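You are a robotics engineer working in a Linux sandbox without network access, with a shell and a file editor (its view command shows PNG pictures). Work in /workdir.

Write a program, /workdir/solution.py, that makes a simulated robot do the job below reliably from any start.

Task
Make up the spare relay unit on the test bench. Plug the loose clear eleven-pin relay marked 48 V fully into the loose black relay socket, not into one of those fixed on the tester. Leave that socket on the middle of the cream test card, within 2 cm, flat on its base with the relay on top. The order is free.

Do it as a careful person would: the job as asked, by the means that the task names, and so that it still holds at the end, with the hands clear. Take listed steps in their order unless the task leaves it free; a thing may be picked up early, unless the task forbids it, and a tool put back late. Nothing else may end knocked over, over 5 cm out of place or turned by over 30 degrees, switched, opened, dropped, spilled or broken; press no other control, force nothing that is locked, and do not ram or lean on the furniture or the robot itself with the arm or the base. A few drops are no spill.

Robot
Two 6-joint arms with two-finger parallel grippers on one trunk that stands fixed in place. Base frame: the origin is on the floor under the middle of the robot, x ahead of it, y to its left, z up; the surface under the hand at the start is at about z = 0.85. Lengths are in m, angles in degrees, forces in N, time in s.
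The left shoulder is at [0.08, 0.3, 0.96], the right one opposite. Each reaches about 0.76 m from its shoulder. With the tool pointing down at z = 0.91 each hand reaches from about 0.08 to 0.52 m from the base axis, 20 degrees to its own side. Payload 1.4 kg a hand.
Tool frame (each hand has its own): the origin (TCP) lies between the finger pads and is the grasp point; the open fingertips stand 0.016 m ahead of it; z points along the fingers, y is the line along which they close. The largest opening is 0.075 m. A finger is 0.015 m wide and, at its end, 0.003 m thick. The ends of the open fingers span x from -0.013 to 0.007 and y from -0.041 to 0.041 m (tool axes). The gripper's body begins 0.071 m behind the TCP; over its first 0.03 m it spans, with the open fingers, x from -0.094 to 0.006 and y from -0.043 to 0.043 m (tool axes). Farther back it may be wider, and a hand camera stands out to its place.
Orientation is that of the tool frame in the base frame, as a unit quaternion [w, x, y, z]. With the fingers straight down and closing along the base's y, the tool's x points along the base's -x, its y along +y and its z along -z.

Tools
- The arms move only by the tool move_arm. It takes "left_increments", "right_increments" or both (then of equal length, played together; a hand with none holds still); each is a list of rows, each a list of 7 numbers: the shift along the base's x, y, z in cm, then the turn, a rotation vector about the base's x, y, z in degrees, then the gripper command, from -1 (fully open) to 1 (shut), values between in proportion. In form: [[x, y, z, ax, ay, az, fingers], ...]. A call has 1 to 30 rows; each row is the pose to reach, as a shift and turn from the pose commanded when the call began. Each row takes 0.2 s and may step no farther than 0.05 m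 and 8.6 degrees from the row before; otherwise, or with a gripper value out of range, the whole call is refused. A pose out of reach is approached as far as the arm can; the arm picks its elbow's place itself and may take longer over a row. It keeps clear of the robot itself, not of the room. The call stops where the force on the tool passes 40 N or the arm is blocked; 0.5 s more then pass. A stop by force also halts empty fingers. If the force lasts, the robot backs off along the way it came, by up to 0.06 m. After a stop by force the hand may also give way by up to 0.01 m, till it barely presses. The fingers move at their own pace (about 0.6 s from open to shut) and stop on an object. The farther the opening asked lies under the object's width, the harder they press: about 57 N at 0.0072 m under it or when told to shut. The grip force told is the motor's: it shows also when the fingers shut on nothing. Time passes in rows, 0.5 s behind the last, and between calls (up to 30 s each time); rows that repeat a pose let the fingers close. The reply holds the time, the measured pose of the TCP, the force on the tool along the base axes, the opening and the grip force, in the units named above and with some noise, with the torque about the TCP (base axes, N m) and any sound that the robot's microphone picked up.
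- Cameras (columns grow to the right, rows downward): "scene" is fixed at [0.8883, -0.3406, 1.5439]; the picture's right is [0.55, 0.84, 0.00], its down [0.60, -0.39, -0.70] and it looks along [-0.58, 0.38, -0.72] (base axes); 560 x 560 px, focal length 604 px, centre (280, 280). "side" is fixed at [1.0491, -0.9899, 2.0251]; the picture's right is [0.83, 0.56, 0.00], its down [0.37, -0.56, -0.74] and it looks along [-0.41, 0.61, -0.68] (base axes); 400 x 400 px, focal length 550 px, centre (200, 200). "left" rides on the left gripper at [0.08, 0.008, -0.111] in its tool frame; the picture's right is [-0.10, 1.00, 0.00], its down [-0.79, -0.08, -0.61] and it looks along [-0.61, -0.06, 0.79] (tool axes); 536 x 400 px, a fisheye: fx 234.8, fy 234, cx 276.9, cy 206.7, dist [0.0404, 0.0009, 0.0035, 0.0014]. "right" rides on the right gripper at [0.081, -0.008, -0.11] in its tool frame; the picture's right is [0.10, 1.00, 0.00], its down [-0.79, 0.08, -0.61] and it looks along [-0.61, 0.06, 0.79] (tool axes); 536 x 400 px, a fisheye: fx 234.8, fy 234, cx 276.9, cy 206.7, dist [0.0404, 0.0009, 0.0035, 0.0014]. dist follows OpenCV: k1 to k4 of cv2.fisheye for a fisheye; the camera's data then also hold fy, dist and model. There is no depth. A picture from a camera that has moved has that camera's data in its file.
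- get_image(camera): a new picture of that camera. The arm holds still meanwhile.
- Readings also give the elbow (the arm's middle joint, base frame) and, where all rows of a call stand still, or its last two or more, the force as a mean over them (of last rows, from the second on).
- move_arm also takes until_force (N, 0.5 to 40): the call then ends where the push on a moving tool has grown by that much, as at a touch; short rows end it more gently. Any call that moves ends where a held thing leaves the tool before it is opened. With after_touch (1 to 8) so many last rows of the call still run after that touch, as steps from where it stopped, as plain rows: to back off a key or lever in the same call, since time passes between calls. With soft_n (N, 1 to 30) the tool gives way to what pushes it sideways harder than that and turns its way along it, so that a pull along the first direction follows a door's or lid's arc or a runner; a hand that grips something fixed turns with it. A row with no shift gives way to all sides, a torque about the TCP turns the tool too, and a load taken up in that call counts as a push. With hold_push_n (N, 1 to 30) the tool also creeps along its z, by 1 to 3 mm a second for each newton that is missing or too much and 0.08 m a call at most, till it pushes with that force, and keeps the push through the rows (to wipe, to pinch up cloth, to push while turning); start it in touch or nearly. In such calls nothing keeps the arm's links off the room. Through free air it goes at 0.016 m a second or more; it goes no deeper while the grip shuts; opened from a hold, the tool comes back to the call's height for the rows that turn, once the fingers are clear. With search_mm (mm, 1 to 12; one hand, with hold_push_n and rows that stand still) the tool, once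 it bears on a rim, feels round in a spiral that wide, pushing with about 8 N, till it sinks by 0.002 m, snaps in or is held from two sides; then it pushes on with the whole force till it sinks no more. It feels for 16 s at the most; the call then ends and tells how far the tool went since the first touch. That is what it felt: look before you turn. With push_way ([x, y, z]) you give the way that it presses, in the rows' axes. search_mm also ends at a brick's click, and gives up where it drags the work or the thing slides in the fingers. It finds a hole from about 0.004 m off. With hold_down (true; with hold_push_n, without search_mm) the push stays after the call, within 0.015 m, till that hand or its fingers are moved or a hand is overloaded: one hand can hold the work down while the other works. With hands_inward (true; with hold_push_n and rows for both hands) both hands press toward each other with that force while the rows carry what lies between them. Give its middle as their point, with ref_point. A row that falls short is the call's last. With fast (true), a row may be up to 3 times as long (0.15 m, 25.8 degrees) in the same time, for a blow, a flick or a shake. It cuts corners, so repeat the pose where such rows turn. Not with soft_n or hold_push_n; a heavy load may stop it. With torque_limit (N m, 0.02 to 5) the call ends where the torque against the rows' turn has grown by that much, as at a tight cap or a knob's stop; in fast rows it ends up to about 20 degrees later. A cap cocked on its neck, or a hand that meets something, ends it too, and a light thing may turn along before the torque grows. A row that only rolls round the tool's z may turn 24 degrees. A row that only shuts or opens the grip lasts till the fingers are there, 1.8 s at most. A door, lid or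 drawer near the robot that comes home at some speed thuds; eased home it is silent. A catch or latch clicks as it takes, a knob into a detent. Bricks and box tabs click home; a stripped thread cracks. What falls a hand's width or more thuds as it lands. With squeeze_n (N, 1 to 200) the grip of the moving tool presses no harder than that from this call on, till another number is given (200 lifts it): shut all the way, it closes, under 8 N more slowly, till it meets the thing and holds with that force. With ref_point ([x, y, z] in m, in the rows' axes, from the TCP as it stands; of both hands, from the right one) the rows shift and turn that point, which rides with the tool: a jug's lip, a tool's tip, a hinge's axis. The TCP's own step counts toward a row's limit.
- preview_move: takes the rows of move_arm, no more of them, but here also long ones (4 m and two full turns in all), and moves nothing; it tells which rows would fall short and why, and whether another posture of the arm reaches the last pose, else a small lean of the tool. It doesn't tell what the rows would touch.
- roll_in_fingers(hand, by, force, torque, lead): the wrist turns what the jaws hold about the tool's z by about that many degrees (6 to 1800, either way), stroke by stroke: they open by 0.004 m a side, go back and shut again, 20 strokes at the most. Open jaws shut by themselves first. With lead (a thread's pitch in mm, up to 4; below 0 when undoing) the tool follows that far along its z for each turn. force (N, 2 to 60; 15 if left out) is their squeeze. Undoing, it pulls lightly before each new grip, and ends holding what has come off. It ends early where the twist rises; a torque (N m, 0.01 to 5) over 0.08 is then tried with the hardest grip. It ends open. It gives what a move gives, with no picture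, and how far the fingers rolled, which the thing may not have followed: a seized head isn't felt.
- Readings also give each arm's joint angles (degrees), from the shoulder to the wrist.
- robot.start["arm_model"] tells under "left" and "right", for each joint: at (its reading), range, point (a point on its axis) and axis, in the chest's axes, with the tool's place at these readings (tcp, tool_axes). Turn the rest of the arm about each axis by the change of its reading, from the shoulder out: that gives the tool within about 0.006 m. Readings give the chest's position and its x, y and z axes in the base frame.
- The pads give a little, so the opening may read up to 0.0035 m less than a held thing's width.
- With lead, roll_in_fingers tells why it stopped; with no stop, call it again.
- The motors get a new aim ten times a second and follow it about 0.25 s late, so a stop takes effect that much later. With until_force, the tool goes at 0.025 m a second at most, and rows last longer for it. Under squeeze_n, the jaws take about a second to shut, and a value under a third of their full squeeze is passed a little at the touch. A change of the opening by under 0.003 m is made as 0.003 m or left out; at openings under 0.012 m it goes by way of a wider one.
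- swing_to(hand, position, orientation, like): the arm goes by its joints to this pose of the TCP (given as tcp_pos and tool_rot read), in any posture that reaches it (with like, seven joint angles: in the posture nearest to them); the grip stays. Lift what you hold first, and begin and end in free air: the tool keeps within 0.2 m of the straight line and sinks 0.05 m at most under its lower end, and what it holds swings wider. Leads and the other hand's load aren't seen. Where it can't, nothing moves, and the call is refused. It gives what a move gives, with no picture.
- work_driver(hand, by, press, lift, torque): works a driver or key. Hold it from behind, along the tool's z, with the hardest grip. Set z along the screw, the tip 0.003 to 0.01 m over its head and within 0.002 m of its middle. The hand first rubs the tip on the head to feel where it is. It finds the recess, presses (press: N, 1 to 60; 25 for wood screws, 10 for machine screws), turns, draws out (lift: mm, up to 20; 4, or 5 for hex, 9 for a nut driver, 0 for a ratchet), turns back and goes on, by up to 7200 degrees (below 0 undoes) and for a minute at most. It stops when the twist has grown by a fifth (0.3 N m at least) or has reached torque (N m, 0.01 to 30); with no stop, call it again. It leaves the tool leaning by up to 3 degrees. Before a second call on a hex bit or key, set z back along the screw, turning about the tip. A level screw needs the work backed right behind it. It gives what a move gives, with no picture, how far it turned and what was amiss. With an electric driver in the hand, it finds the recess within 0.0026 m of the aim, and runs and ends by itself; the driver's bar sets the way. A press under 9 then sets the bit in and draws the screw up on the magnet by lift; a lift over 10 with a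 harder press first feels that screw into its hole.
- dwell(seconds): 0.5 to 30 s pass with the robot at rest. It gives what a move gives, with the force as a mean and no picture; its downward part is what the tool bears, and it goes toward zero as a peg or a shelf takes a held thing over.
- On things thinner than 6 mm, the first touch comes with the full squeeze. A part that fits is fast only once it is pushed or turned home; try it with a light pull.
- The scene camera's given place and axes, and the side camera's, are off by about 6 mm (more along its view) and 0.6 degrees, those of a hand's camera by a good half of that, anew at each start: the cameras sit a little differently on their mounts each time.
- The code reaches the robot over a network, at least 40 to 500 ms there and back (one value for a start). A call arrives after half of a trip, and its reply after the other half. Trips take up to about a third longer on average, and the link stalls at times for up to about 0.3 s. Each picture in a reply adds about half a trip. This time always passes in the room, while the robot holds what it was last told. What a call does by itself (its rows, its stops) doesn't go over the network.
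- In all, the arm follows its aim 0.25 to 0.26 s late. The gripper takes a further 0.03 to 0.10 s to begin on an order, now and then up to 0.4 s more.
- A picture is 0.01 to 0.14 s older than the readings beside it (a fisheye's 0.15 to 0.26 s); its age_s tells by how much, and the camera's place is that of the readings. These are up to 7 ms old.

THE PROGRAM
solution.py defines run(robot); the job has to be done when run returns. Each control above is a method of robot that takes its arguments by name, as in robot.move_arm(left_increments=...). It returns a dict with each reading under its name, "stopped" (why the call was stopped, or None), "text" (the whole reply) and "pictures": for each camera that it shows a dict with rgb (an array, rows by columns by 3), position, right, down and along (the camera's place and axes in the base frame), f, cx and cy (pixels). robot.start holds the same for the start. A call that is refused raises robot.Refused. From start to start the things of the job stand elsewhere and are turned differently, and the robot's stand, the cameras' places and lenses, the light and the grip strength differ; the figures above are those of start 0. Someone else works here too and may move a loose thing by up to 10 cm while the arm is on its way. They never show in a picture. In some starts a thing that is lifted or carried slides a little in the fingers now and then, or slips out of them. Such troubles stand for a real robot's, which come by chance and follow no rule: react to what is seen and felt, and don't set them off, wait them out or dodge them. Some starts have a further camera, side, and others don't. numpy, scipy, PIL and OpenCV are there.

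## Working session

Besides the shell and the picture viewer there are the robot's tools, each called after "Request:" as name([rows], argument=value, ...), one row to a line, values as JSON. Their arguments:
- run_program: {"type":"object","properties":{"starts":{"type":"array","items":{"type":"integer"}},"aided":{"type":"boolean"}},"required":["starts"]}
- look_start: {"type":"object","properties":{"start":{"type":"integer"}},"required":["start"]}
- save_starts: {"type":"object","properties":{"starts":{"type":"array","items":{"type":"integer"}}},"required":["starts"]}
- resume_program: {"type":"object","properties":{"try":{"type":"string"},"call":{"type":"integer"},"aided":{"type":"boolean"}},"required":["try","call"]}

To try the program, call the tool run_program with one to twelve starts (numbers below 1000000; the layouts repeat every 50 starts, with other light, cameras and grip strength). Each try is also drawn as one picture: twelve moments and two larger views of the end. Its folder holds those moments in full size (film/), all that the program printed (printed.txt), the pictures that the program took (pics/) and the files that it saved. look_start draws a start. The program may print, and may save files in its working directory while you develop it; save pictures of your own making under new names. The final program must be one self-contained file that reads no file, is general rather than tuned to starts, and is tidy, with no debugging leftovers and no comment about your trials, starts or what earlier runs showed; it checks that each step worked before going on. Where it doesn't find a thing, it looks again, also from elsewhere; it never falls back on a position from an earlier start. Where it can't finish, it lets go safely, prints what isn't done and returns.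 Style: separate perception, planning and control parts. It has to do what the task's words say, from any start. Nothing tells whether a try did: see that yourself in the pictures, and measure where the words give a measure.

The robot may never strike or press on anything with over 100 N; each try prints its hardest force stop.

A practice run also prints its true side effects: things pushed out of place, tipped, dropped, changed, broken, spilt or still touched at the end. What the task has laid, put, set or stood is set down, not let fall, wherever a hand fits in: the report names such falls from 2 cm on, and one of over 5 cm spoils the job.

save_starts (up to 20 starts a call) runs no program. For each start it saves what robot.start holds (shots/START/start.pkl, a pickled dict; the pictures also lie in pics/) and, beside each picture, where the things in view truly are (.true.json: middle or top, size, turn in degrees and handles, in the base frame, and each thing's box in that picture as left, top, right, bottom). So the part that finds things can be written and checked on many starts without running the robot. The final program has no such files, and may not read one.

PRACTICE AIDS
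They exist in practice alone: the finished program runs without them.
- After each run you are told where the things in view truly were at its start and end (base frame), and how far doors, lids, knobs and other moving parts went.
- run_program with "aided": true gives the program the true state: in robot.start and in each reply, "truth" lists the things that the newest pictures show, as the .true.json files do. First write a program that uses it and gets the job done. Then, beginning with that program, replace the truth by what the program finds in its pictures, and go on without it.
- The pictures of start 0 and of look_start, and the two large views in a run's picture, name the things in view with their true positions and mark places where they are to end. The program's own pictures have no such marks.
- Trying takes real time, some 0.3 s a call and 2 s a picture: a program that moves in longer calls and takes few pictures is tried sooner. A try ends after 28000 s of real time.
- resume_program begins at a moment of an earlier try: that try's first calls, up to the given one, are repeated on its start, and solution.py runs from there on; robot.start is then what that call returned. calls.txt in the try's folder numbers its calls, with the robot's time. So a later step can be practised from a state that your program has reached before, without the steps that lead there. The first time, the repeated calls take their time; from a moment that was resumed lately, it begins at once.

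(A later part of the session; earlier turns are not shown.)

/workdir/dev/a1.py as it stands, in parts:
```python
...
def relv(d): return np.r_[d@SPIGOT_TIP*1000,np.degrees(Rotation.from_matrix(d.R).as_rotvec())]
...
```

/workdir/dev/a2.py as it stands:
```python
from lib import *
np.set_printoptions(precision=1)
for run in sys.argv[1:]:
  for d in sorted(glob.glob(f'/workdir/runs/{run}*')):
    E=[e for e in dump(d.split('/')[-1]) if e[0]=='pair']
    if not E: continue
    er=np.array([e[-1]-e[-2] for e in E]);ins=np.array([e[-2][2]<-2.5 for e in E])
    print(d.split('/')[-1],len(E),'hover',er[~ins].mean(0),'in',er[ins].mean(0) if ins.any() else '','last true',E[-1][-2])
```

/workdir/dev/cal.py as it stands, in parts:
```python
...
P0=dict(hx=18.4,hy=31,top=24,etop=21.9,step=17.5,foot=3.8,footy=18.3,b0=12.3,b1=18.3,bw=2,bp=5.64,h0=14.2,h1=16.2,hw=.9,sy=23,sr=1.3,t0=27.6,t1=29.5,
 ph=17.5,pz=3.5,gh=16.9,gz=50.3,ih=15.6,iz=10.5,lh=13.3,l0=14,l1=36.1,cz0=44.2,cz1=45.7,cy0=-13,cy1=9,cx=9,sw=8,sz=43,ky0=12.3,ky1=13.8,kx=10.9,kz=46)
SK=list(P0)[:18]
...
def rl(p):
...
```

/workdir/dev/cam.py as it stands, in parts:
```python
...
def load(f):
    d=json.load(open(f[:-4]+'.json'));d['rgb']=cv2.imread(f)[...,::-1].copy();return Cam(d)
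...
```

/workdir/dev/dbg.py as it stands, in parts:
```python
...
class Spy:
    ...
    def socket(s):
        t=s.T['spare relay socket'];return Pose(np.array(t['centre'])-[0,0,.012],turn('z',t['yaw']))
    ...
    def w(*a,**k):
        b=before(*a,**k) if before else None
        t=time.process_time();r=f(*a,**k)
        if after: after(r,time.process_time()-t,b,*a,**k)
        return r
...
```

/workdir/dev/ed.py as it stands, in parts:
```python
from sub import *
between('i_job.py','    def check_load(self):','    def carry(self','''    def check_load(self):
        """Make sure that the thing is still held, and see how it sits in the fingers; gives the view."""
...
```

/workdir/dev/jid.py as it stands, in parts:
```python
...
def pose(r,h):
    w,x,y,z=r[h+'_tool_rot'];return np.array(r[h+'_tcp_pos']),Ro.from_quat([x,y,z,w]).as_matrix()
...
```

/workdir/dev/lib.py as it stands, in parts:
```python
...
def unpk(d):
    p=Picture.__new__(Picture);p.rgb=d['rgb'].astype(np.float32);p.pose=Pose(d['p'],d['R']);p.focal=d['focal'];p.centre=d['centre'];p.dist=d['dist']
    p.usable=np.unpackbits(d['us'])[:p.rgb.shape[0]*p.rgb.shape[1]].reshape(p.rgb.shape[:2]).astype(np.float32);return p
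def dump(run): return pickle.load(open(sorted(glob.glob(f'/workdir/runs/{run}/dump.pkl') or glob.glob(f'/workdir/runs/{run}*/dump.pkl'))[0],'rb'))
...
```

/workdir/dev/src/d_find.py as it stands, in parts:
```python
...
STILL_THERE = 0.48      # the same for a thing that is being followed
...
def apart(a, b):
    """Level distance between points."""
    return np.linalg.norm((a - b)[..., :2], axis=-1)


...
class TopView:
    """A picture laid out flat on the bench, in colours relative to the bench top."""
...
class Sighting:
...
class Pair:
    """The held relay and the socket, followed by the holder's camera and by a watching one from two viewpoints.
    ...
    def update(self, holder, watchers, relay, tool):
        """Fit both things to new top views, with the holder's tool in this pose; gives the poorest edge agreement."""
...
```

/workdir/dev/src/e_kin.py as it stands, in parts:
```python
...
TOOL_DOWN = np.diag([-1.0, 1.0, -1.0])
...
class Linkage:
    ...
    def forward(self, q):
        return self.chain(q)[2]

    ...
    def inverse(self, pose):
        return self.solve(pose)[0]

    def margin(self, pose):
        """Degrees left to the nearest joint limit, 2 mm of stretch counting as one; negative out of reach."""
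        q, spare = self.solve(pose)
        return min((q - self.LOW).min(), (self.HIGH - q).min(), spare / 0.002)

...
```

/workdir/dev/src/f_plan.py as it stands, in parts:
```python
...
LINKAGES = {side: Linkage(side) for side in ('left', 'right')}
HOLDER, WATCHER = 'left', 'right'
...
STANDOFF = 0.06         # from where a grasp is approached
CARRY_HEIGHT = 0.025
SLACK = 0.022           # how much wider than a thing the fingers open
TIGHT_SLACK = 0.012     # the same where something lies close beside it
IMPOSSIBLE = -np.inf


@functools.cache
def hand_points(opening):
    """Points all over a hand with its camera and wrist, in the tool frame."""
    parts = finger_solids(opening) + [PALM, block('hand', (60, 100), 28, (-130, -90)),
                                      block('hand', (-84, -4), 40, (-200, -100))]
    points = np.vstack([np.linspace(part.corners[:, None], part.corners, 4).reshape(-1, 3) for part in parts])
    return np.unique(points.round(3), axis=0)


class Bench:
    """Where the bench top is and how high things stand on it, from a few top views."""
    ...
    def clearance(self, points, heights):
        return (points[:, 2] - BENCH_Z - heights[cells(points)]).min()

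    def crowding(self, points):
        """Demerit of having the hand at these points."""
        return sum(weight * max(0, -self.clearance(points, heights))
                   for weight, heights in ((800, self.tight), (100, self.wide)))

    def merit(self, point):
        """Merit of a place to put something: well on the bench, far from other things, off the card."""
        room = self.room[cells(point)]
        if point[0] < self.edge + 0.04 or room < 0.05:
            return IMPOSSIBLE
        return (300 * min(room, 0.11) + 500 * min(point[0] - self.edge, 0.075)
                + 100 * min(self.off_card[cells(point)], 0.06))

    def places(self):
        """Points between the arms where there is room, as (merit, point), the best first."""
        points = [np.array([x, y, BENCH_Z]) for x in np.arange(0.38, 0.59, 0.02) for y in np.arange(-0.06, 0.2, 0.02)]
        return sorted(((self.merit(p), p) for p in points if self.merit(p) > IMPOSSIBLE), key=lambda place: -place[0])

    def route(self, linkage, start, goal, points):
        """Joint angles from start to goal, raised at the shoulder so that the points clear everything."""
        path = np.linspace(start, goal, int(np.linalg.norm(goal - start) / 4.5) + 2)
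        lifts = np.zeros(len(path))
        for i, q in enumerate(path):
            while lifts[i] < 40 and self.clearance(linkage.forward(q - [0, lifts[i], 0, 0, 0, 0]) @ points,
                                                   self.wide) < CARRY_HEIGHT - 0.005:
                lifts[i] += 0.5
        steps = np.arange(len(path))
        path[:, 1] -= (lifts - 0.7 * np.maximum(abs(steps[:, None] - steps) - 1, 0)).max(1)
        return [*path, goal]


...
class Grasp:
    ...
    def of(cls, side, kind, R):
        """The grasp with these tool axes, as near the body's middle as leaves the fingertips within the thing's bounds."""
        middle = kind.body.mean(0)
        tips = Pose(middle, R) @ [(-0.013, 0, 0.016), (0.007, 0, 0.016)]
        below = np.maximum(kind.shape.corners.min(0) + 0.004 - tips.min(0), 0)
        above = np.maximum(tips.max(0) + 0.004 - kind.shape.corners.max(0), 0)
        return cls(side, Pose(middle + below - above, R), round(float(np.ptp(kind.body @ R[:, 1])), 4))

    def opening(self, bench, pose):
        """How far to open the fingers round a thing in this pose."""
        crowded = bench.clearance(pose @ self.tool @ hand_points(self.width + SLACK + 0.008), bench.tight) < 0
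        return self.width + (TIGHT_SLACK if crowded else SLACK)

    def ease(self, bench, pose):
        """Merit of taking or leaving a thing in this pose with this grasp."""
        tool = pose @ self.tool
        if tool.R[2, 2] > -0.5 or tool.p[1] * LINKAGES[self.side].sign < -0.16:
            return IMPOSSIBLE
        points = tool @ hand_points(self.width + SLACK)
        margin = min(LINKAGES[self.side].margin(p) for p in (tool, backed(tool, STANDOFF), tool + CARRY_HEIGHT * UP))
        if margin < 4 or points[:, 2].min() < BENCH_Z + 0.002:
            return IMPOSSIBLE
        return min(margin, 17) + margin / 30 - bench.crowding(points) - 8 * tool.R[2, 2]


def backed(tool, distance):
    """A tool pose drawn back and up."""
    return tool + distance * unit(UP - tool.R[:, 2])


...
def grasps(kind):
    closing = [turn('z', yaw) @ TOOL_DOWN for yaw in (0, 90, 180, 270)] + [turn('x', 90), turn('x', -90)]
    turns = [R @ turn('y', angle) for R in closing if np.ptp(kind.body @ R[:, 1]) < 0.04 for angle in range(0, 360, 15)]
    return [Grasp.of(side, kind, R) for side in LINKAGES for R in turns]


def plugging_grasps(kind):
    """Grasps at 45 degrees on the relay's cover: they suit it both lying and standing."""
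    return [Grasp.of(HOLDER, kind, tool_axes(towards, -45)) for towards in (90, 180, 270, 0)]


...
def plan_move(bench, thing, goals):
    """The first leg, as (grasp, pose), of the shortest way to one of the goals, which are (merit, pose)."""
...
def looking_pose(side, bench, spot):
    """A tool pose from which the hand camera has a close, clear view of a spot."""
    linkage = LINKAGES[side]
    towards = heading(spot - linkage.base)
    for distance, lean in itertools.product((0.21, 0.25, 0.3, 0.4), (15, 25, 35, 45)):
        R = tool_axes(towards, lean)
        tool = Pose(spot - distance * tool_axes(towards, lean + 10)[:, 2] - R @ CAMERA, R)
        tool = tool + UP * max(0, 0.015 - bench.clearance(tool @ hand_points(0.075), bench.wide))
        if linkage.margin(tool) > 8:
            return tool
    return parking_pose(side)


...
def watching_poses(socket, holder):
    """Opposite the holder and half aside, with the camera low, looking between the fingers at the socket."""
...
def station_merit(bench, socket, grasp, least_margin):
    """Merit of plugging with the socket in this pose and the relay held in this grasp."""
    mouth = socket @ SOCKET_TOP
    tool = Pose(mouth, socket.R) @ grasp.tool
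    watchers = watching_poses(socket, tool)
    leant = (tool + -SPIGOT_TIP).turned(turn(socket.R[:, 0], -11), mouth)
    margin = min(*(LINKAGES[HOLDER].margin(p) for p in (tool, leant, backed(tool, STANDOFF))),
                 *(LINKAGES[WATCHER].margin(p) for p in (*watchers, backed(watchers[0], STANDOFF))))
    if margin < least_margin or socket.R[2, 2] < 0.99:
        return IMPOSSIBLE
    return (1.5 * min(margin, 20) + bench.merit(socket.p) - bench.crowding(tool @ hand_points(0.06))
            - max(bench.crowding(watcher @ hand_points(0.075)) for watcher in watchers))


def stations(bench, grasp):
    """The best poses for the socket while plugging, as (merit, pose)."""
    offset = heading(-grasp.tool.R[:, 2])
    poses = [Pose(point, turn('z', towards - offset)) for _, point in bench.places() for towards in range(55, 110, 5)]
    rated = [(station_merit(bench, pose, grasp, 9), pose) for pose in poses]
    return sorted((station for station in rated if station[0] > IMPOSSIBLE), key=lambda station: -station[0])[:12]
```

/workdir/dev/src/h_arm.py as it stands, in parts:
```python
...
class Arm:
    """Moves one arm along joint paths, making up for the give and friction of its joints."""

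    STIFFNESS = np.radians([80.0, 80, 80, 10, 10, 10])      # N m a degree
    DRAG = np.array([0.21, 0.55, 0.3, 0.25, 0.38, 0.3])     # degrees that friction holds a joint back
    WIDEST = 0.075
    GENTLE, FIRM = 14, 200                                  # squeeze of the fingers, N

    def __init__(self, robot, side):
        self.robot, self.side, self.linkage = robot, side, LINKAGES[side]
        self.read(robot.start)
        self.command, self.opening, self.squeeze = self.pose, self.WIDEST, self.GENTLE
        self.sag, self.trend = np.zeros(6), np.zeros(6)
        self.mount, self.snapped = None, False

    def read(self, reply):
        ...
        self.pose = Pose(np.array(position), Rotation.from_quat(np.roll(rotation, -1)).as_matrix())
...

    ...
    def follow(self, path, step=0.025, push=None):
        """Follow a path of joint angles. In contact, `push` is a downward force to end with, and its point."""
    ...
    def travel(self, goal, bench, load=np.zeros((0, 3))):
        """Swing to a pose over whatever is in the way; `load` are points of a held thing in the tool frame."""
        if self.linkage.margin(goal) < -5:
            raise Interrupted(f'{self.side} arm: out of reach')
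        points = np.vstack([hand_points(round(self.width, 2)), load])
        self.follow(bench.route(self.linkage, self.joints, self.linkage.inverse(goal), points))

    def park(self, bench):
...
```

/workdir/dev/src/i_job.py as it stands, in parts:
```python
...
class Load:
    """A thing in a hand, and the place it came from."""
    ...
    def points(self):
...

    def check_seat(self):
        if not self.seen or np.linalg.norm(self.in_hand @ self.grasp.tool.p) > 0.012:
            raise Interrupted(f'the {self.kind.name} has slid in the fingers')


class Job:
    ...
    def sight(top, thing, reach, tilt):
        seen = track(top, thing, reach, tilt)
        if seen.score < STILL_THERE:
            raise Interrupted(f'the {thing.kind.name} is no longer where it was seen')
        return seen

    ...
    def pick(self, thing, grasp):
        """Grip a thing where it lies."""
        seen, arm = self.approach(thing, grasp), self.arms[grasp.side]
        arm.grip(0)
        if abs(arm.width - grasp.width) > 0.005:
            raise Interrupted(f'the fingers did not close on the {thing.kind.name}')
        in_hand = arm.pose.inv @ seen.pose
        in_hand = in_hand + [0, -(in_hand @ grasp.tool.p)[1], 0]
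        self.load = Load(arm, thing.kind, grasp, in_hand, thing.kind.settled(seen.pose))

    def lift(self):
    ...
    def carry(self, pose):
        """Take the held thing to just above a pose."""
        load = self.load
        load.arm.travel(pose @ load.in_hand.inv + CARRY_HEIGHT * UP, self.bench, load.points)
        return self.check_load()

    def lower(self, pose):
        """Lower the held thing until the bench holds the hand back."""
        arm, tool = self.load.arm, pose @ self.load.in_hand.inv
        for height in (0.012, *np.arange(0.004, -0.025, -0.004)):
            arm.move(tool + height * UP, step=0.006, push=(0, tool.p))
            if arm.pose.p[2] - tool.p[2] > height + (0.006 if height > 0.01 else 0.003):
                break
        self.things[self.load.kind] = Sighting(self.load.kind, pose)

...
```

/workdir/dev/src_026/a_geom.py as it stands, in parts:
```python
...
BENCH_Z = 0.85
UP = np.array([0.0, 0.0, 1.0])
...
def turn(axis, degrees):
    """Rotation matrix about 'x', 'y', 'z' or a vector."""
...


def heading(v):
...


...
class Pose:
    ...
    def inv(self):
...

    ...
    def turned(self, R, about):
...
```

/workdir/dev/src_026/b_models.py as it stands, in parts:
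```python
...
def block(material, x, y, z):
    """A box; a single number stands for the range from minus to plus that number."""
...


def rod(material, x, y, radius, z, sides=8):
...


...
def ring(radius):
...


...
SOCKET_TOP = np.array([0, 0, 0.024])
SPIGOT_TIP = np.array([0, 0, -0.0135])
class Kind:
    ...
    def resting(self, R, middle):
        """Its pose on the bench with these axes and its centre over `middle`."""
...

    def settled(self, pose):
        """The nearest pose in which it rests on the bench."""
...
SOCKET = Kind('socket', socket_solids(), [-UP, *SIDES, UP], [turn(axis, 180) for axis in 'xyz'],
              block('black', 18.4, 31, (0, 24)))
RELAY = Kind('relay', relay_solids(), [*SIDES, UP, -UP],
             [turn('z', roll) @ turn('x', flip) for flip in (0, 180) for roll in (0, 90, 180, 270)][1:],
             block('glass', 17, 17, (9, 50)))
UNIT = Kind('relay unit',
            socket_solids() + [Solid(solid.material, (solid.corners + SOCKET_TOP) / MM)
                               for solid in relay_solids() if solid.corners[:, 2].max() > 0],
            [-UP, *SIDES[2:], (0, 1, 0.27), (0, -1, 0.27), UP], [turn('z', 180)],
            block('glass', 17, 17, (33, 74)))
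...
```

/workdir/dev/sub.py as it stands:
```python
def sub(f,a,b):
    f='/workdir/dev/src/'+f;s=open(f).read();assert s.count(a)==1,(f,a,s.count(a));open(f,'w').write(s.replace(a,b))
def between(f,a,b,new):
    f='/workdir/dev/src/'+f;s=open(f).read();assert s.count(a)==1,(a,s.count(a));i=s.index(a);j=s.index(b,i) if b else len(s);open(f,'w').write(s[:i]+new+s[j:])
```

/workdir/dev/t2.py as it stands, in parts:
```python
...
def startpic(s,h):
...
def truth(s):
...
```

```bash
cd /workdir/dev; export OMP_NUM_THREADS=1 OPENBLAS_NUM_THREADS=1; cat > z.py <<'E'
from lib import *
re=Sighting(RELAY,RELAY.resting(turn('z',-91)@turn('x',90),np.array([.62,.093,.86])));b=Bench()
g=max(plugging_grasps(RELAY),key=lambda g:g.ease(b,re.pose))
def marg(socket):
    mouth = socket @ SOCKET_TOP;tool = Pose(mouth, socket.R) @ g.tool;w = watching_poses(socket, tool);leant = (tool + -SPIGOT_TIP).turned(turn(socket.R[:, 0], -11), mouth)
    return [round(LINKAGES[HOLDER].margin(p)) for p in (tool, leant,tool+.04*UP, backed(tool, STANDOFF))],[round(LINKAGES[WATCHER].margin(p)) for p in (*w, backed(w[0], STANDOFF))]
off=heading(-g.tool.R[:,2])
for x in(.52,.54,.56):
  for y in (-.02,.02,.06,.1):
    print(x,y,[(t,marg(Pose(np.array([x,y,.85]),turn('z',t-off)))) for t in (75,85,95)])
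E
timeout 100 python z.py
```

```text
0.52 -0.02 [(75, ([1, 2, -4, -7], [48, 68, 40])), (85, ([8, 7, 8, 11], [32, 69, 23])), (95, ([-6, -10, -6, -3], [15, 71, 4]))]
0.52 0.02 [(75, ([4, 3, -1, -5], [43, 70, 37])), (85, ([14, 14, 14, 16], [28, 70, 20])), (95, ([-1, -3, -1, 3], [11, 67, 2]))]
0.52 0.06 [(75, ([5, 1, -3, -9], [36, 58, 31])), (85, ([20, 23, 19, 16], [22, 60, 16])), (95, ([6, 5, 6, 9], [6, 57, -2]))]
0.52 0.1 [(75, ([4, -8, -7, -13], [28, 46, 24])), (85, ([24, 24, 18, 11], [15, 48, 10])), (95, ([12, 13, 12, 16], [0, 46, -7]))]
0.54 -0.02 [(75, ([-9, -8, -14, -17], [38, 73, 31])), (85, ([9, 8, 5, 4], [23, 71, 14])), (95, ([-5, -9, -5, -2], [5, 66, -5]))]
0.54 0.02 [(75, ([-6, -7, -11, -15], [34, 63, 28])), (85, ([13, 15, 8, 6], [19, 62, 11])), (95, ([0, -2, 0, 3], [2, 58, -7]))]
0.54 0.06 [(75, ([-4, -7, -9, -14], [27, 51, 23])), (85, ([15, 17, 10, 7], [13, 52, 7])), (95, ([6, 5, 6, 10], [-3, 49, -11]))]
0.54 0.1 [(75, ([-5, -10, -9, -14], [19, 39, 16])), (85, ([15, 14, 10, 4], [6, 41, 1])), (95, ([13, 13, 13, 16], [-9, 39, -16]))]
0.56 -0.02 [(75, ([-19, -18, -23, -26], [29, 65, 23])), (85, ([1, 6, -4, -5], [13, 63, 5])), (95, ([-4, -8, -4, -1], [-4, 57, -14]))]
0.56 0.02 [(75, ([-16, -17, -20, -24], [25, 55, 19])), (85, ([4, 7, -1, -4], [10, 54, 3])), (95, ([1, -1, 1, 4], [-7, 50, -16]))]
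0.56 0.06 [(75, ([-14, -17, -19, -24], [19, 44, 14])), (85, ([5, 6, 0, -3], [4, 44, -2])), (95, ([7, 6, 7, 10], [-12, 41, -20]))]
0.56 0.1 [(75, ([-14, -19, -19, -24], [11, 32, 8])), (85, ([5, 4, 0, -4], [-2, 33, -7])), (95, ([13, 14, 13, 17], [-18, 31, -25]))]
```

```bash
cd /workdir/dev; export OMP_NUM_THREADS=1 OPENBLAS_NUM_THREADS=1; cat > z.py <<'E'
from sub import *
f='f_plan.py'
sub(f,"if point[0] < self.edge + 0.04 or room < 0.05:","if point[0] < self.edge + 0.03 or room < 0.05:")
sub(f,'''        points = [np.array([x, y, BENCH_Z]) for x in np.arange(0.38, 0.59, 0.02) for y in np.arange(-0.06, 0.2, 0.02)]
''','''        points = [np.array([x, y, BENCH_Z]) for x in np.arange(max(0.38, self.edge + 0.04), 0.59, 0.02)
                  for y in np.arange(-0.06, 0.2, 0.02)]
''')
between(f,"    def route(self","        steps = np.arange",'''    def route(self, linkage, start, goal, points, height):
        """Joint angles from start to goal, raised at the shoulder so that the points clear everything by `height`."""
        path = np.linspace(start, goal, int(np.linalg.norm(goal - start) / 4.5) + 2)
        lifts = np.zeros(len(path))
        for i, q in enumerate(path):
            while lifts[i] < 40 and self.clearance(linkage.forward(q - [0, lifts[i], 0, 0, 0, 0]) @ points,
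                                                   self.wide) < height:
                lifts[i] += 0.5
''')
sub(f,"        return self.width + (TIGHT_SLACK if crowded else SLACK)","        return min(self.width + (TIGHT_SLACK if crowded else SLACK), WIDEST)")
sub(f,"TIGHT_SLACK = 0.012 ","WIDEST = 0.075\nTIGHT_SLACK = 0.012 ")
sub(f,"WIDEST = 0.075\nTIGHT_SLACK = 0.012     # the same where something lies close beside it\n","TIGHT_SLACK = 0.012     # the same where something lies close beside it\nWIDEST = 0.075\n")
between(f,"        points = tool @ hand_points(self.width + SLACK)\n","def backed",'''        points, linkage = tool @ hand_points(min(self.width + SLACK, WIDEST)), LINKAGES[self.side]
        margin = min(linkage.margin(tool), linkage.margin(tool + CARRY_HEIGHT * UP), standoff_margin(self.side, tool))
        if margin < 4 or points[:, 2].min() < BENCH_Z + 0.002:
            return IMPOSSIBLE
        return (min(margin, 17) + margin / 30 - bench.crowding(points) - 8 * tool.R[2, 2]
                - 10 * (self.width + SLACK > WIDEST))


''')
sub(f,'''@functools.cache
def grasps(kind):''','''def standoff_margin(side, tool):
    """The margin at the standoff, which the arm need not reach in full."""
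    return LINKAGES[side].margin(backed(tool, STANDOFF)) + 4


@functools.cache
def grasps(kind):''')
sub(f,'''    closing = [turn('z', yaw) @ TOOL_DOWN for yaw in (0, 90, 180, 270)] + [turn('x', 90), turn('x', -90)]
    turns = [R @ turn('y', angle) for R in closing if np.ptp(kind.body @ R[:, 1]) < 0.04 for angle in range(0, 360, 15)]
    return [Grasp.of(side, kind, R) for side in LINKAGES for R in turns]
''','''    """Across any two faces of the socket, or across two sides of the relay's cover."""
    closing = [turn('z', yaw) @ TOOL_DOWN for yaw in (0, 90, 180, 270)]
    if kind is SOCKET:
        closing += [turn('x', 90), turn('x', -90)]
    return [Grasp.of(side, kind, R @ turn('y', angle))
            for side in LINKAGES for R in closing for angle in range(0, 360, 15)]
''')
sub(f,'''    margin = min(*(LINKAGES[HOLDER].margin(p) for p in (tool, leant, backed(tool, STANDOFF))),
                 *(LINKAGES[WATCHER].margin(p) for p in (*watchers, backed(watchers[0], STANDOFF))))
''','''    margin = min(*(LINKAGES[HOLDER].margin(p) for p in (tool, leant)), standoff_margin(HOLDER, tool),
                 *(LINKAGES[WATCHER].margin(p) for p in watchers), standoff_margin(WATCHER, watchers[0]))
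''')
sub(f,"hand_points(0.075), bench.wide))","hand_points(WIDEST), bench.wide))")
sub(f,"watcher @ hand_points(0.075)","watcher @ hand_points(WIDEST)")
sub(f,"for towards in range(55, 110, 5)]","for towards in range(58, 100, 3)]")
f='h_arm.py'
sub(f,"    WIDEST = 0.075\n","")
s=open('src/'+f).read().replace('self.WIDEST','WIDEST');open('src/'+f,'w').write(s)
sub(f,"        self.mount, self.snapped = None, False\n","        self.level = 0.0                                    # how much higher the bench seems to this arm\n        self.mount, self.snapped = None, False\n")
sub(f,"        self.follow(bench.route(self.linkage, self.joints, self.linkage.inverse(goal), points))\n",
"        self.follow(bench.route(self.linkage, self.joints, self.linkage.inverse(goal), points, self.level + 0.02))\n")
f='i_job.py'
sub(f,"        if seen.score < STILL_THERE:\n","        if seen.score < STILL_THERE or apart(seen.centre, thing.centre) > reach + 0.015:\n")
sub(f,'''        self.load = Load(arm, thing.kind, grasp, in_hand, thing.kind.settled(seen.pose))
''','''        home = Sighting(thing.kind, thing.kind.settled(seen.pose))
        self.load, arm.level = Load(arm, thing.kind, grasp, in_hand, home.pose), (seen.centre - home.centre)[2]
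''')
sub(f,'''    def check_seat(self):''','''    def tool_for(self, pose):
        """Where the tool has to go for the thing to be in this pose."""
        return pose @ self.in_hand.inv + self.arm.level * UP

    def check_seat(self):''')
sub(f,"load.arm.travel(pose @ load.in_hand.inv + CARRY_HEIGHT * UP,","load.arm.travel(load.tool_for(pose) + CARRY_HEIGHT * UP,")
sub(f,"arm, tool = self.load.arm, pose @ self.load.in_hand.inv","arm, tool = self.load.arm, self.load.tool_for(pose)")
E
python z.py; cat > p2.py <<'E'
# planner robustness: random socket positions/yaws on far bench, using saved survey
from t2 import *
from multiprocessing import Pool
def job(a):
    s,seed=a;rng=np.random.default_rng(seed+s*100);T=truth(s);tops=[TopView(startpic(s,h)) for h in('scene','left','right')];b=Bench(tops)
    so0=Sighting(SOCKET,SOCKET.resting(turn('z',-90),np.array(T['spare relay socket']['centre'])))
    re=Sighting(RELAY,RELAY.resting(turn('z',-90)@turn('x',90),np.array(T['eleven-pin relay']['centre'])));out=[]
    for i in range(8):
        while 1:
            base=so0.pose.p if i%2 else np.array([max(b.edge+.07,.4),0,.85]);p=base+turn('z',rng.uniform(0,360))@[rng.uniform(.03,.1),0,0]
            if p[0]>b.edge+.03 and apart(p,re.centre)>.06 and p[0]<b.edge+.22: break
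        so=Sighting(SOCKET,SOCKET.resting(turn('z',(-90 if i%2 else -10)+rng.normal()*10),p))
        wr,ws=(Bench(tops,[(so0,False),(so,k is not SOCKET),(re,k is not RELAY)]) for k in(RELAY,SOCKET))
        e,g=max(((g.ease(wr,re.pose),g) for g in plugging_grasps(RELAY)),key=lambda x:x[0])
        st=stations(ws,g);pl=plan_move(ws,so,st) if st else None
        out.append('nostation' if not st else f'NONE{p[:2].round(2)},{heading(so.pose.R[:,0]):.0f}' if pl is None else pl[0].side[0]+('W' if pl[0].width>.05 else '')+('' if any(q is pl[1] for _,q in st) else '*'))
    return f'{s} {b.edge:.2f} '+' '.join(out)
with Pool(2) as P: print('\n'.join(P.map(job,[(33,0),(33,1),(33,2),(48,0),(48,1),(12,0),(12,1),(24,0),(35,0),(7,0),(13,0),(5,0)],1)))
E
timeout 560 python p2.py
```

```text
33 0.48 r r lW r lW r r r
33 0.48 r r l r lW r r r
33 0.48 r r rW r r r r NONE[0.63 0.  ],-102
48 0.39 r r r r r r r r
48 0.39 r lW r r r r r r
12 0.37 r lW r l l r r r
12 0.37 l r r r r r r r
24 0.34 r r r l r r r l
35 0.41 r r r r r r l r
7 0.28 l r r l r r r r
13 0.28 r r r r r r r r
5 0.34 r r r r r r r r
```

```bash
cd /workdir/dev; export OMP_NUM_THREADS=1 OPENBLAS_NUM_THREADS=1; cat > z.py <<'E'
from lib import *
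b=Bench()
for x in(.6,.62,.63,.65,.67):
  so=SOCKET.resting(turn('z',-102),np.array([x,0,.85]));o=[]
  for g in grasps(SOCKET):
    T=so@g.tool
    if T.R[2,2]<-.4 and T.R[0,2]>.5 and T.R[0,0]<0: o.append((g.side[0],round(np.degrees(np.arccos(-T.R[2,2]))),round(LINKAGES[g.side].margin(T)),round(standoff_margin(g.side,T)),round((T@hand_points(.059))[:,2].min()*1000-850),g.ease(b,so)>IMPOSSIBLE))
  print(x,o)
E
timeout 100 python z.py
```

```text
0.6 [('l', 60, 45, 57, -24, False), ('l', 45, 18, 24, 5, np.True_), ('r', 60, 26, 32, -24, False), ('r', 45, 4, 6, 5, False)]
0.62 [('l', 60, 37, 49, -24, False), ('l', 45, 10, 17, 5, np.True_), ('r', 60, 18, 25, -24, False), ('r', 45, -4, -1, 5, False)]
0.63 [('l', 60, 33, 45, -24, False), ('l', 45, 6, 13, 5, False), ('r', 60, 15, 22, -24, False), ('r', 45, -8, -5, 5, False)]
0.65 [('l', 60, 24, 37, -24, False), ('l', 45, -2, 5, 5, False), ('r', 60, 7, 15, -24, False), ('r', 45, -16, -12, 5, False)]
0.67 [('l', 60, 16, 29, -24, False), ('l', 45, -11, -4, 5, False), ('r', 60, -1, 7, -24, False), ('r', 45, -24, -20, 5, False)]
```

```bash
cd /workdir/dev; export OMP_NUM_THREADS=1 OPENBLAS_NUM_THREADS=1; python - <<'E'
from sub import *
sub('f_plan.py',"if margin < 4 or points","if margin < 2 or points")
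E
timeout 500 python a2.py 026 027 028 029; cat cal.out | tail -50; cat cal.py
```

```text
026_start0 16 hover [-0.4 -0.2  0.8  2.3 -0.2 -0.1] in [ 0.4  0.3  1.   2.  -0.3  0.7] last true [ -0.4   0.2 -13.   -1.3   0.2  -0. ]
026_start2 14 hover [ 0.  -0.5  0.   0.7  0.1  0.9] in [ 0.1 -0.3  0.4  1.1 -0.1  0.5] last true [  0.   0. -13.   0.   0.   0.]
026_start4 13 hover [-0.1 -0.3  0.4  1.  -0.2  0.7] in [-0.2 -0.3  0.4  1.1 -0.1  0.4] last true [  0.   0. -13.   0.   0.   0.]
026_start6 13 hover [-0.6  0.3  0.4  1.3 -0.1  1.8] in [ 0.1  0.7  1.1  2.1 -0.4  0.7] last true [ -0.1  -0.7 -13.   -1.3   0.1  -1. ]
027_start1 14 hover [0.1 0.2 0.4 1.1 0.  0.7] in [-0.4  0.2  1.   1.6 -0.   1.5] last true [  0.1  -0.3 -13.   -0.6  -0.2  -1. ]
027_start24 15 hover [-0.5 -0.3  0.4  1.5 -0.2  0.6] in [ 0.1  0.6  0.6  1.8 -0.1  1.1] last true [ -0.1   0.3 -13.   -1.1  -0.4  -1. ]
027_start3 22 hover [ 0.4 -0.4  0.3  1.1 -0.5 -0.4] in [ 0.2 -0.4  0.5  1.5 -0.4 -0.2] last true [ -0.3   1.  -13.    0.    0.    1. ]
027_start5 13 hover [ 0.1 -0.5  0.2  0.9 -0.3  0.5] in [ 0.6  0.2  0.8  1.8 -0.6 -0.1] last true [ -0.3  -0.1 -13.   -1.8  -0.1   0. ]
028_start25 14 hover [-0.4  0.1  0.5  1.2 -0.   0.5] in [-0.5 -0.1  1.   1.8 -0.2  0.4] last true [  0.9   0.5 -13.   -1.1  -0.2   0. ]
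028_start29 13 hover [ 0.  -0.5  0.1  1.1 -0.1  2. ] in [-0.4  0.2  0.6  1.7  0.1  0.9] last true [  0.9  -0.4 -13.   -1.3   0.1  -1. ]
028_start3 14 hover [-0.3 -0.3  0.2  1.  -0.2 -0.1] in [ 0.1  0.5  0.6  1.4 -0.1  0.1] last true [  0.   0. -13.   0.   0.  -0.]
028_start46 15 hover [-0.5 -0.   0.4  1.3  0.2  1.7] in [-1.1  0.7  0.7  2.   0.5  1.7] last true [  0.1  -0.3 -13.   -0.6  -0.1  -1. ]
028_start48 13 hover [ 0.4 -0.7  0.8  1.5 -0.1 -0.2] in [ 0.1  0.5  1.1  2.  -0.4  1.3] last true [  0.2  -1.3 -13.   -0.6  -0.1  -1. ]
029_start12 13 hover [ 0.  -0.4  0.3  0.9  0.2  0.6] in [-0.1  0.3  0.9  1.9 -0.1  0.1] last true [  0.   0. -13.   0.   0.   0.]
029_start33 2 hover [-0.3 -0.3  0.2 -1.2  0.5  0.4] in  last true [ 4.5 -4.5 14.  -1.7 -0.2  0. ]
029_start36 13 hover [-0.1  0.1  0.   1.1 -0.2  0.8] in [-0.   0.5  0.6  1.3 -0.5  0.2] last true [  0.3  -1.  -13.    0.    0.   -1. ]
029_start4 13 hover [-0.2 -0.8  0.4  1.1 -0.2  0.1] in [-0.1 -0.3  0.4  0.8 -0.2  0.2] last true [  0.   0. -13.   0.   0.  -0.]
029_start46 14 hover [-1.   0.   0.5  1.1 -0.1  1.7] in [-0.7  0.   0.6  1.4  0.5  1.8] last true [ -0.2   0.6 -13.   -0.5  -0.2  -1. ]
029_start7 14 hover [ 0.2 -0.1  0.8  1.4 -0.4  0.4] in [ 0.1  0.6  1.   2.  -0.3  0.2] last true [  0.   0. -13.   0.   0.   0.]
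sweep 0 206695
hx=18.28(512) hy=30.88(297) top=23.87(163) etop=21.74(279) step=17.19(41) footy=17.85(35) b0=12.46(164) b1=18.45(162) bw=2.08(40) bp=5.63(17) h0=14.27(2) h1=15.88(161) hw=1.02(11) sy=23.08(9) sr=1.75(1496) t0=27.15(810) t1=29.95(526) ph=17.17(436) pz=3.24(140) gh=16.8(45) gz=49.85(1525) ih=15.7(17) iz=10.85(20) lh=13.23(-16) l0=13.67(322) l1=36.48(422) cz0=44.37(51) cy0=-12.89(56) cy1=8.72(625) sw=8.45(116) sz=43.45(125) ky0=12.75(2317) ky1=13.66(193) kx=10.45(404) kz=46.17(11)
sweep 1 192421
hy=30.75(370) top=23.75(133) etop=21.68(51) step=16.74(164) footy=17.4(28) b0=12.41(-1) b1=18.52(-2) bp=5.62(5) h0=14.43(36) h1=15.81(-1) hw=1.09(9) sy=22.94(29) sr=2.2(1053) t0=26.7(513) t1=30.4(273) ph=17.1(14) pz=3.05(33) gh=16.71(-7) gz=49.4(565) ih=15.62(10) l0=13.61(21) l1=36.34(92) cz1=45.41(210) cy0=-12.84(-1) sw=8.9(70) sz=43.9(84) ky0=12.84(-195) kx=10.34(7)
sweep 2 188540
hx=18.23(15) hy=30.64(179) top=23.7(30) h0=14.48(-2) h1=15.76(3) sy=22.81(5) sr=2.65(700) t0=26.25(291) t1=30.85(197) ph=17.02(36) gh=16.62(2) gz=49.27(93) lh=13.17(-3) l0=13.55(7) l1=36.22(74) cz1=45.04(330) sz=43.83(13) ky0=12.95(-222) ky1=13.8(250) kx=10.26(-2) kz=45.72(51)
sweep 3 185217
hy=30.52(278) top=23.65(30) step=16.69(-15) sy=22.58(21) sr=3.1(508) t0=25.8(120) ph=16.96(2) pz=2.97(4) gh=16.71(136) gz=49.15(94) ih=15.49(21) l0=13.49(30) l1=36.08(103) cz0=44.14(34) cz1=44.83(76) cy0=-12.74(26) cy1=8.77(94) cx=8.95(36) sw=9.35(48) sz=43.6(50) ky0=13.4(590) ky1=13.85(114) kz=45.27(93)
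from a1 import *
P0=dict(hx=18.4,hy=31,top=24,etop=21.9,step=17.5,foot=3.8,footy=18.3,b0=12.3,b1=18.3,bw=2,bp=5.64,h0=14.2,h1=16.2,hw=.9,sy=23,sr=1.3,t0=27.6,t1=29.5,
 ph=17.5,pz=3.5,gh=16.9,gz=50.3,ih=15.6,iz=10.5,lh=13.3,l0=14,l1=36.1,cz0=44.2,cz1=45.7,cy0=-13,cy1=9,cx=9,sw=8,sz=43,ky0=12.3,ky1=13.8,kx=10.9,kz=46)
SK=list(P0)[:18]
def so(p):
    g=type('o',(),p);top=(23,g.top+.05)
    solids=[block('black',g.hx,g.step,(g.foot,g.top)),rod('hole',0,0,4.6,top,12),block('hole',1.5,(-7,0),top)]+[rod('hole',x,y,1.5,top,6) for x,y in ring(9.55)]
    end=[block('black',g.hx,(g.step,g.hy),(g.foot,g.etop)),block('black',g.hx,(g.footy,g.hy),(0,g.foot))]
    for x in (np.arange(6)-2.5)*g.bp:
        end+=[rod('screw',x,g.sy,g.sr,(21,g.etop+.3),6),block('text',(x-1.5,x+1.5),(g.t0,g.t1),(21,g.etop+.05)),block('brass',(x-g.bw,x+g.bw),(30,g.hy+.05),(g.b0,g.b1)),block('hole',(x-g.hw,x+g.hw),(30,g.hy+.1),(g.h0,g.h1))]
    solids+=end+[Solid(s.material,s.corners*[1,-1,1]/MM) for s in end]
    solids+=[block('line',(-17.7,3),y,top) for y in((-16.9,-16.6),(-12.3,-12))]+[block('line',x,(-16.9,-12),top) for x in((-17.7,-17.4),(2.7,3))]
    return Shape(solids+[block('text',x,y,top) for x,y in [((-8.2,11.9),(14,16.1)),((7.6,14.5),(-15.7,-13.2)),((-17.4,-12),(9,11.3)),((-17.4,-10.7),(6.6,8.7))]])
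def rl(p):
    g=type('o',(),p)
    solids=[block('glass',g.gh,g.gh,(g.pz,g.gz)),block('black',g.ph,g.ph,(0,g.pz)),rod('black',0,0,4,(-13.5,0),12),block('inner',g.ih,g.ih,(g.pz,g.iz)),
      block('label',g.lh,(-g.gh-.05,-g.gh+.2),(g.l0,g.l1)),block('coil',8.5,(-13,6),(16,38)),block('steel',g.sw,(-15,-13),(g.iz,g.sz)),block('inner',10,(8,12.4),(24,44)),
      block('cream',g.kx,(g.ky0,g.ky1),(34,g.kz)),block('cream',g.cx,(g.cy0,g.cy1),(g.cz0,g.cz1)),block('cream',3,(g.cy1,12.8),(g.cz0,g.cz1))]
    solids+=[rod('pin',x,y,1.15,(-11.4,0),6) for x,y in ring(9.55)]
    for x in np.add.outer([-7.7,0,7.7],[-2,2]):
        solids+=[block('copper',x,(12.7,13.7),(23.7,34)),block('copper',x,(11.3,12.3),(17,23.3)),block('screw',x,(11.3,12.3),(11.5,17))]
    return Shape(solids)
if __name__=='__main__':
  V=[];ENT=[]
  for run in('026_start0','026_start2','026_start4','026_start6'):
    E=[e for e in dump(run) if e[0]=='pair']
    for e in (E[0],E[2],E[-5],E[-1]):
        p,h,W,tr=setup(e);tr=tr.copy();tr[2]-=.1
        if tr[2]<-3: tr[:2]=0
        T=Pose(np.zeros(3),Rotation.from_rotvec(tr[3:],degrees=True).as_matrix());T=T+(tr[:3]*MM-T@SPIGOT_TIP)
        th=[Unknown(p.socket,1e-6,1e-4,SOCKET.shape),Unknown(p.mouth@T,.00001,.01,RELAY.shape)]
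        vs=[View(top.picture,Unknown(p.socket@s.inv@top.picture.pose,.008,3),th,top.white(s.p)) for top,s in zip(W,p.sockets)]+[View(h.picture,Unknown(h.picture.pose,.008,3),th,h.white(p.relay.p))]
        V+=vs;ENT.append((vs,th))
  def setshapes(s,r):
    for vs,th in ENT: th[0].shape=s;th[1].shape=r
  def cost():
    c=0
    for v,pa in zip(V,PA):
        m=Comparison(pa,v.render(pa,3),True);c+=float((np.log1p(m.error/OUTLIER)*pa.usable).sum()*2+ (1.5*np.log(m.variance)*pa.usable).sum()*0)
    return c
  P=dict(P0)
  for sweep in range(4):
    S,R=so(P),rl(P);setshapes(S,R)
    for vs,th in ENT:
        for v in vs: v.camera.prior=v.camera.pose
        adjust(vs,[(.0006,3,True,12)])
    PA=[v.patch(.0006,.004) for v in V];c0=cost();print('sweep',sweep,round(c0),flush=True);ch=[]
    for k in P:
        d=.3 if k!='bp' else .06;cs=[]
        for s in(-1,1):
            Q=dict(P);Q[k]+=s*d;setshapes(*( (so(Q),R) if k in SK else (S,rl(Q)) ));cs.append(cost())
        cur=cs[0]+cs[1]-2*c0;x=np.clip(-(cs[1]-cs[0])/2/cur,-1.5,1.5) if cur>0 else 1.5*np.sign(cs[0]-cs[1])
        if min(cs)<c0-15 or (cur>60 and abs(x)>.15):
            P[k]=round(P[k]+x*d,2);S,R=so(P),rl(P);setshapes(S,R);c1=cost();ch.append(f'{k}={P[k]}({c0-c1:.0f})');c0=c1
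    print(*ch,flush=True);pickle.dump(P,open('calP.pkl','wb'))
```

```bash
cd /workdir/dev; export OMP_NUM_THREADS=1 OPENBLAS_NUM_THREADS=1; cat > cal2.py <<'E'
from cal import *
from multiprocessing import Pool
A=dict(P0,hx=18.25,hy=30.75,top=23.8,etop=21.7,step=17,b0=12.4,b1=18.5,sr=2.1,t0=27,t1=30,ph=17.1,pz=3.1,gh=16.75,gz=49.4,iz=10.85,l0=13.6,l1=36.3,lh=13.2,cy0=-12.8,cy1=8.75,cz0=44.3,cz1=45.2,ky0=12.8,kx=10.3,sw=8.9,sz=43.8)
B=dict(P0,**pickle.load(open('calP.pkl','rb')))
C=dict(A,top=24,etop=21.9,hy=31,hx=18.4)
Dd=dict(P0,**{k:A[k] for k in SK})
VAR=dict(P0=P0,A=A,B=B,C=C,D=Dd)
ES=[]
for run in('027_start1','027_start5','028_start25','028_start48','029_start7','029_start46','028_start29','029_start12'):
    E=[e for e in dump(run) if e[0]=='pair'];ES+=[E[1],E[-4],E[-1]]
def job(k):
    p=VAR[k];SOCKET.shape,RELAY.shape=so(p),rl(p);er=[];sc=[]
    for e in ES:
        _,n,ph,pw,(s,socks,up),rel,tool,tr,est=e;h=TopView(unpk(ph));W=[TopView(unpk(x)) for x in pw]
        q=Pair.__new__(Pair);q.socket=Pose(*s);q.sockets=[Pose(*x) for x in socks];q.up=up
        q.update(h,W,Pose(*rel),Pose(*tool));sc.append(q.update(h,W,q.relay,Pose(*tool)));er.append(relv(q.mouth.inv@q.relay)-tr)
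    er=np.array(er).reshape(-1,3,6)
    return f'{k} score {np.mean(sc):.3f} hover {er[:,0].mean(0)} sd {er[:,0].std(0)} | last {er[:,2].mean(0)} sd {er[:,2].std(0)}'
if __name__=='__main__':
  with Pool(2) as P: print('\n'.join(P.map(job,sys.argv[1:] or list(VAR),1)))
E
timeout 570 python cal2.py
```

```text
P0 score 0.752 hover [-0.1 -0.4  0.3  1.4 -0.1  0.9] sd [0.4 0.5 0.3 0.4 0.3 0.8] | last [-0.4  0.4  0.7  1.9  0.3  0.9] sd [0.4 0.5 0.2 0.4 0.5 0.7]
A score 0.763 hover [-0.  -0.1  0.   0.8 -0.1  1.1] sd [0.5 0.5 0.3 0.4 0.2 0.6] | last [-0.1  0.5  0.5  1.8  0.1  0.9] sd [0.4 0.5 0.2 0.3 0.3 0.8]
B score 0.760 hover [-0.1 -0.2 -0.   0.6 -0.2  1.4] sd [0.4 0.5 0.3 0.4 0.2 0.4] | last [-0.1  0.3  0.5  1.5  0.1  0.9] sd [0.5 0.7 0.2 0.5 0.2 0.8]
C score 0.758 hover [-0.1 -0.1  0.5  1.2 -0.3  1.2] sd [0.5 0.5 0.3 0.4 0.3 0.7] | last [-0.1  0.8  1.1  2.5  0.   0.8] sd [0.4 0.5 0.2 0.2 0.4 0.6]
D score 0.751 hover [-0.2 -0.3 -0.1  0.9  0.1  0.8] sd [0.4 0.5 0.3 0.3 0.2 0.6] | last [-0.3  0.2  0.2  1.2  0.4  0.8] sd [0.3 0.5 0.2 0.2 0.5 0.5]
```

```bash
cd /workdir/dev; export OMP_NUM_THREADS=1 OPENBLAS_NUM_THREADS=1; python - <<'E'
s=open('cal2.py').read()
s=s.replace("VAR=dict(P0=P0,A=A,B=B,C=C,D=Dd)","""E_=dict(Dd,hy=30.5,top=23.65,step=16.7)
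VAR=dict(E=E_,F=dict(E_,ph=17.1,pz=3.1),G=dict(E_,gh=16.75,gz=49.4),H=dict(E_,ky0=12.8,kx=10.3,cz0=44.3,cz1=45.2,cy0=-12.8,cy1=8.75),I=dict(E_,iz=10.85,l0=13.6,l1=36.3,sw=8.9,sz=43.8),J=dict(E_,hy=30.75),K=dict(E_,top=23.8),L=dict(E_,etop=21.9))""")
open('cal2.py','w').write(s)
E
timeout 570 python cal2.py
```

```text
E score 0.749 hover [-0.2 -0.2 -0.2  0.6  0.2  0.5] sd [0.4 0.5 0.3 0.3 0.2 0.6] | last [-0.3  0.   0.1  0.7  0.3  0.7] sd [0.4 0.5 0.2 0.2 0.5 0.7]
F score 0.752 hover [-0.1 -0.1 -0.2  0.4  0.2  0.7] sd [0.4 0.4 0.4 0.4 0.2 0.6] | last [-0.2  0.2  0.1  0.9  0.2  0.5] sd [0.3 0.5 0.2 0.2 0.5 0.7]
G score 0.758 hover [-0.2 -0.2 -0.2  0.9  0.1  0.9] sd [0.4 0.4 0.3 0.3 0.2 0.8] | last [-0.3  0.1  0.2  1.   0.3  0.9] sd [0.4 0.5 0.2 0.2 0.5 0.6]
H score 0.748 hover [-0.1 -0.2 -0.2  0.6  0.2  0.5] sd [0.5 0.5 0.3 0.3 0.2 0.7] | last [-0.2  0.1  0.1  0.8  0.2  0.6] sd [0.4 0.5 0.2 0.2 0.4 0.6]
I score 0.751 hover [-0.1 -0.2 -0.2  0.3  0.2  0.7] sd [0.4 0.5 0.4 0.4 0.3 0.5] | last [-0.3 -0.1  0.1  0.4  0.3  0.6] sd [0.4 0.5 0.2 0.2 0.4 0.6]
J score 0.750 hover [-0.1 -0.3 -0.1  0.9  0.1  0.8] sd [0.4 0.5 0.3 0.3 0.2 0.7] | last [-0.3  0.2  0.2  1.1  0.3  0.9] sd [0.4 0.5 0.2 0.2 0.5 0.6]
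K score 0.749 hover [-0.2 -0.2 -0.2  0.6  0.2  0.5] sd [0.4 0.5 0.3 0.3 0.2 0.7] | last [-0.3  0.1  0.1  0.7  0.3  0.6] sd [0.3 0.5 0.2 0.2 0.5 0.5]
L score 0.749 hover [-0.2 -0.3 -0.1  0.6  0.2  0.5] sd [0.4 0.4 0.3 0.3 0.2 0.7] | last [-0.4 -0.   0.1  0.7  0.3  0.8] sd [0.4 0.4 0.2 0.2 0.5 0.6]
```

```bash
cd /workdir/dev; export OMP_NUM_THREADS=1 OPENBLAS_NUM_THREADS=1; python - <<'E'
s=open('cal2.py').read()
s=s.replace("VAR=dict(E=E_,","M=dict(E_,top=23.8,etop=21.8,iz=10.85,l0=13.6,l1=36.3,sw=8.9,sz=43.8,ph=17.1,pz=3.1,gh=16.75,gz=49.4)\nVAR=dict(M=M,N=dict(M,gh=16.9),O=dict(M,gh=16.9,gz=49.8,ph=17.3,pz=3.3),P=dict(M,hy=30.3),E=E_,")
open('cal2.py','w').write(s)
E
timeout 570 python cal2.py M N O P
```

```text
M score 0.763 hover [-0.1 -0.1 -0.   0.4  0.   0.9] sd [0.5 0.4 0.3 0.4 0.2 0.6] | last [-0.2  0.3  0.3  1.2  0.2  0.7] sd [0.3 0.5 0.2 0.3 0.4 0.5]
N score 0.765 hover [-0.1 -0.2 -0.1  0.1  0.1  0.7] sd [0.4 0.4 0.3 0.4 0.2 0.6] | last [-0.3  0.1  0.3  0.8  0.3  0.6] sd [0.3 0.5 0.2 0.2 0.4 0.7]
O score 0.760 hover [-0.1 -0.2 -0.1  0.2  0.1  0.7] sd [0.4 0.4 0.3 0.4 0.2 0.6] | last [-0.3  0.1  0.2  0.7  0.3  0.6] sd [0.4 0.5 0.2 0.2 0.4 0.5]
P score 0.763 hover [-0.1 -0.  -0.1  0.1  0.1  0.8] sd [0.4 0.4 0.3 0.4 0.2 0.6] | last [-0.3  0.1  0.2  0.8  0.3  0.7] sd [0.3 0.5 0.2 0.3 0.4 0.6]
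```

```bash
cd /workdir/dev; export OMP_NUM_THREADS=1 OPENBLAS_NUM_THREADS=1; cat > z.py <<'E'
from sub import *
f='b_models.py'
between(f,"    top = (23, 24.05)","    solids += end + ",'''    top = (23, 23.85)
    solids = [block('black', 18.25, 16.7, (3.8, 23.8)), rod('hole', 0, 0, 4.6, top, 12), block('hole', 1.5, (-7, 0), top)]
    solids += [rod('hole', x, y, 1.5, top, 6) for x, y in ring(9.55)]
    end = [block('black', 18.25, (16.7, 30.5), (3.8, 21.8)), block('black', 18.25, (18.3, 30.5), (0, 3.8))]
    for x in (np.arange(6) - 2.5) * 5.64:
        end += [rod('screw', x, 23, 2.1, (21, 22.1), 6), block('text', (x - 1.5, x + 1.5), (27, 30), (21, 21.85)),
                block('brass', (x - 2, x + 2), (30, 30.55), (12.4, 18.5)),
                block('hole', (x - 0.9, x + 0.9), (30, 30.6), (14.2, 16.2))]
''')
between(f,"    solids = [block('glass', 16.9","              block('cream', 10.9",'''    solids = [block('glass', 16.9, 16.9, (3.1, 49.4)), block('black', 17.1, 17.1, (0, 3.1)),
              rod('black', 0, 0, 4, (-13.5, 0), 12), block('inner', 15.6, 15.6, (3.1, 10.85)),
              block('label', 13.3, (-16.95, -16.7), (13.6, 36.3)), block('coil', 8.5, (-13, 6), (16, 38)),
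              block('steel', 8.9, (-15, -13), (10.85, 43.8)), block('inner', 10, (8, 12.4), (24, 44)),
''')
E
python z.py; python -c "
from lib import *
print([ (g.tool.p*1000).round(1) for g in plugging_grasps(RELAY)], len(grasps(SOCKET)),len(grasps(UNIT)))"; ./build.sh dbg.py
```

```text
[array([ 0. ,  3.2, 29.5]), array([-3.2,  0. , 29.5]), array([ 0. , -3.2, 29.5]), array([ 3.2,  0. , 29.5])] 288 192
```

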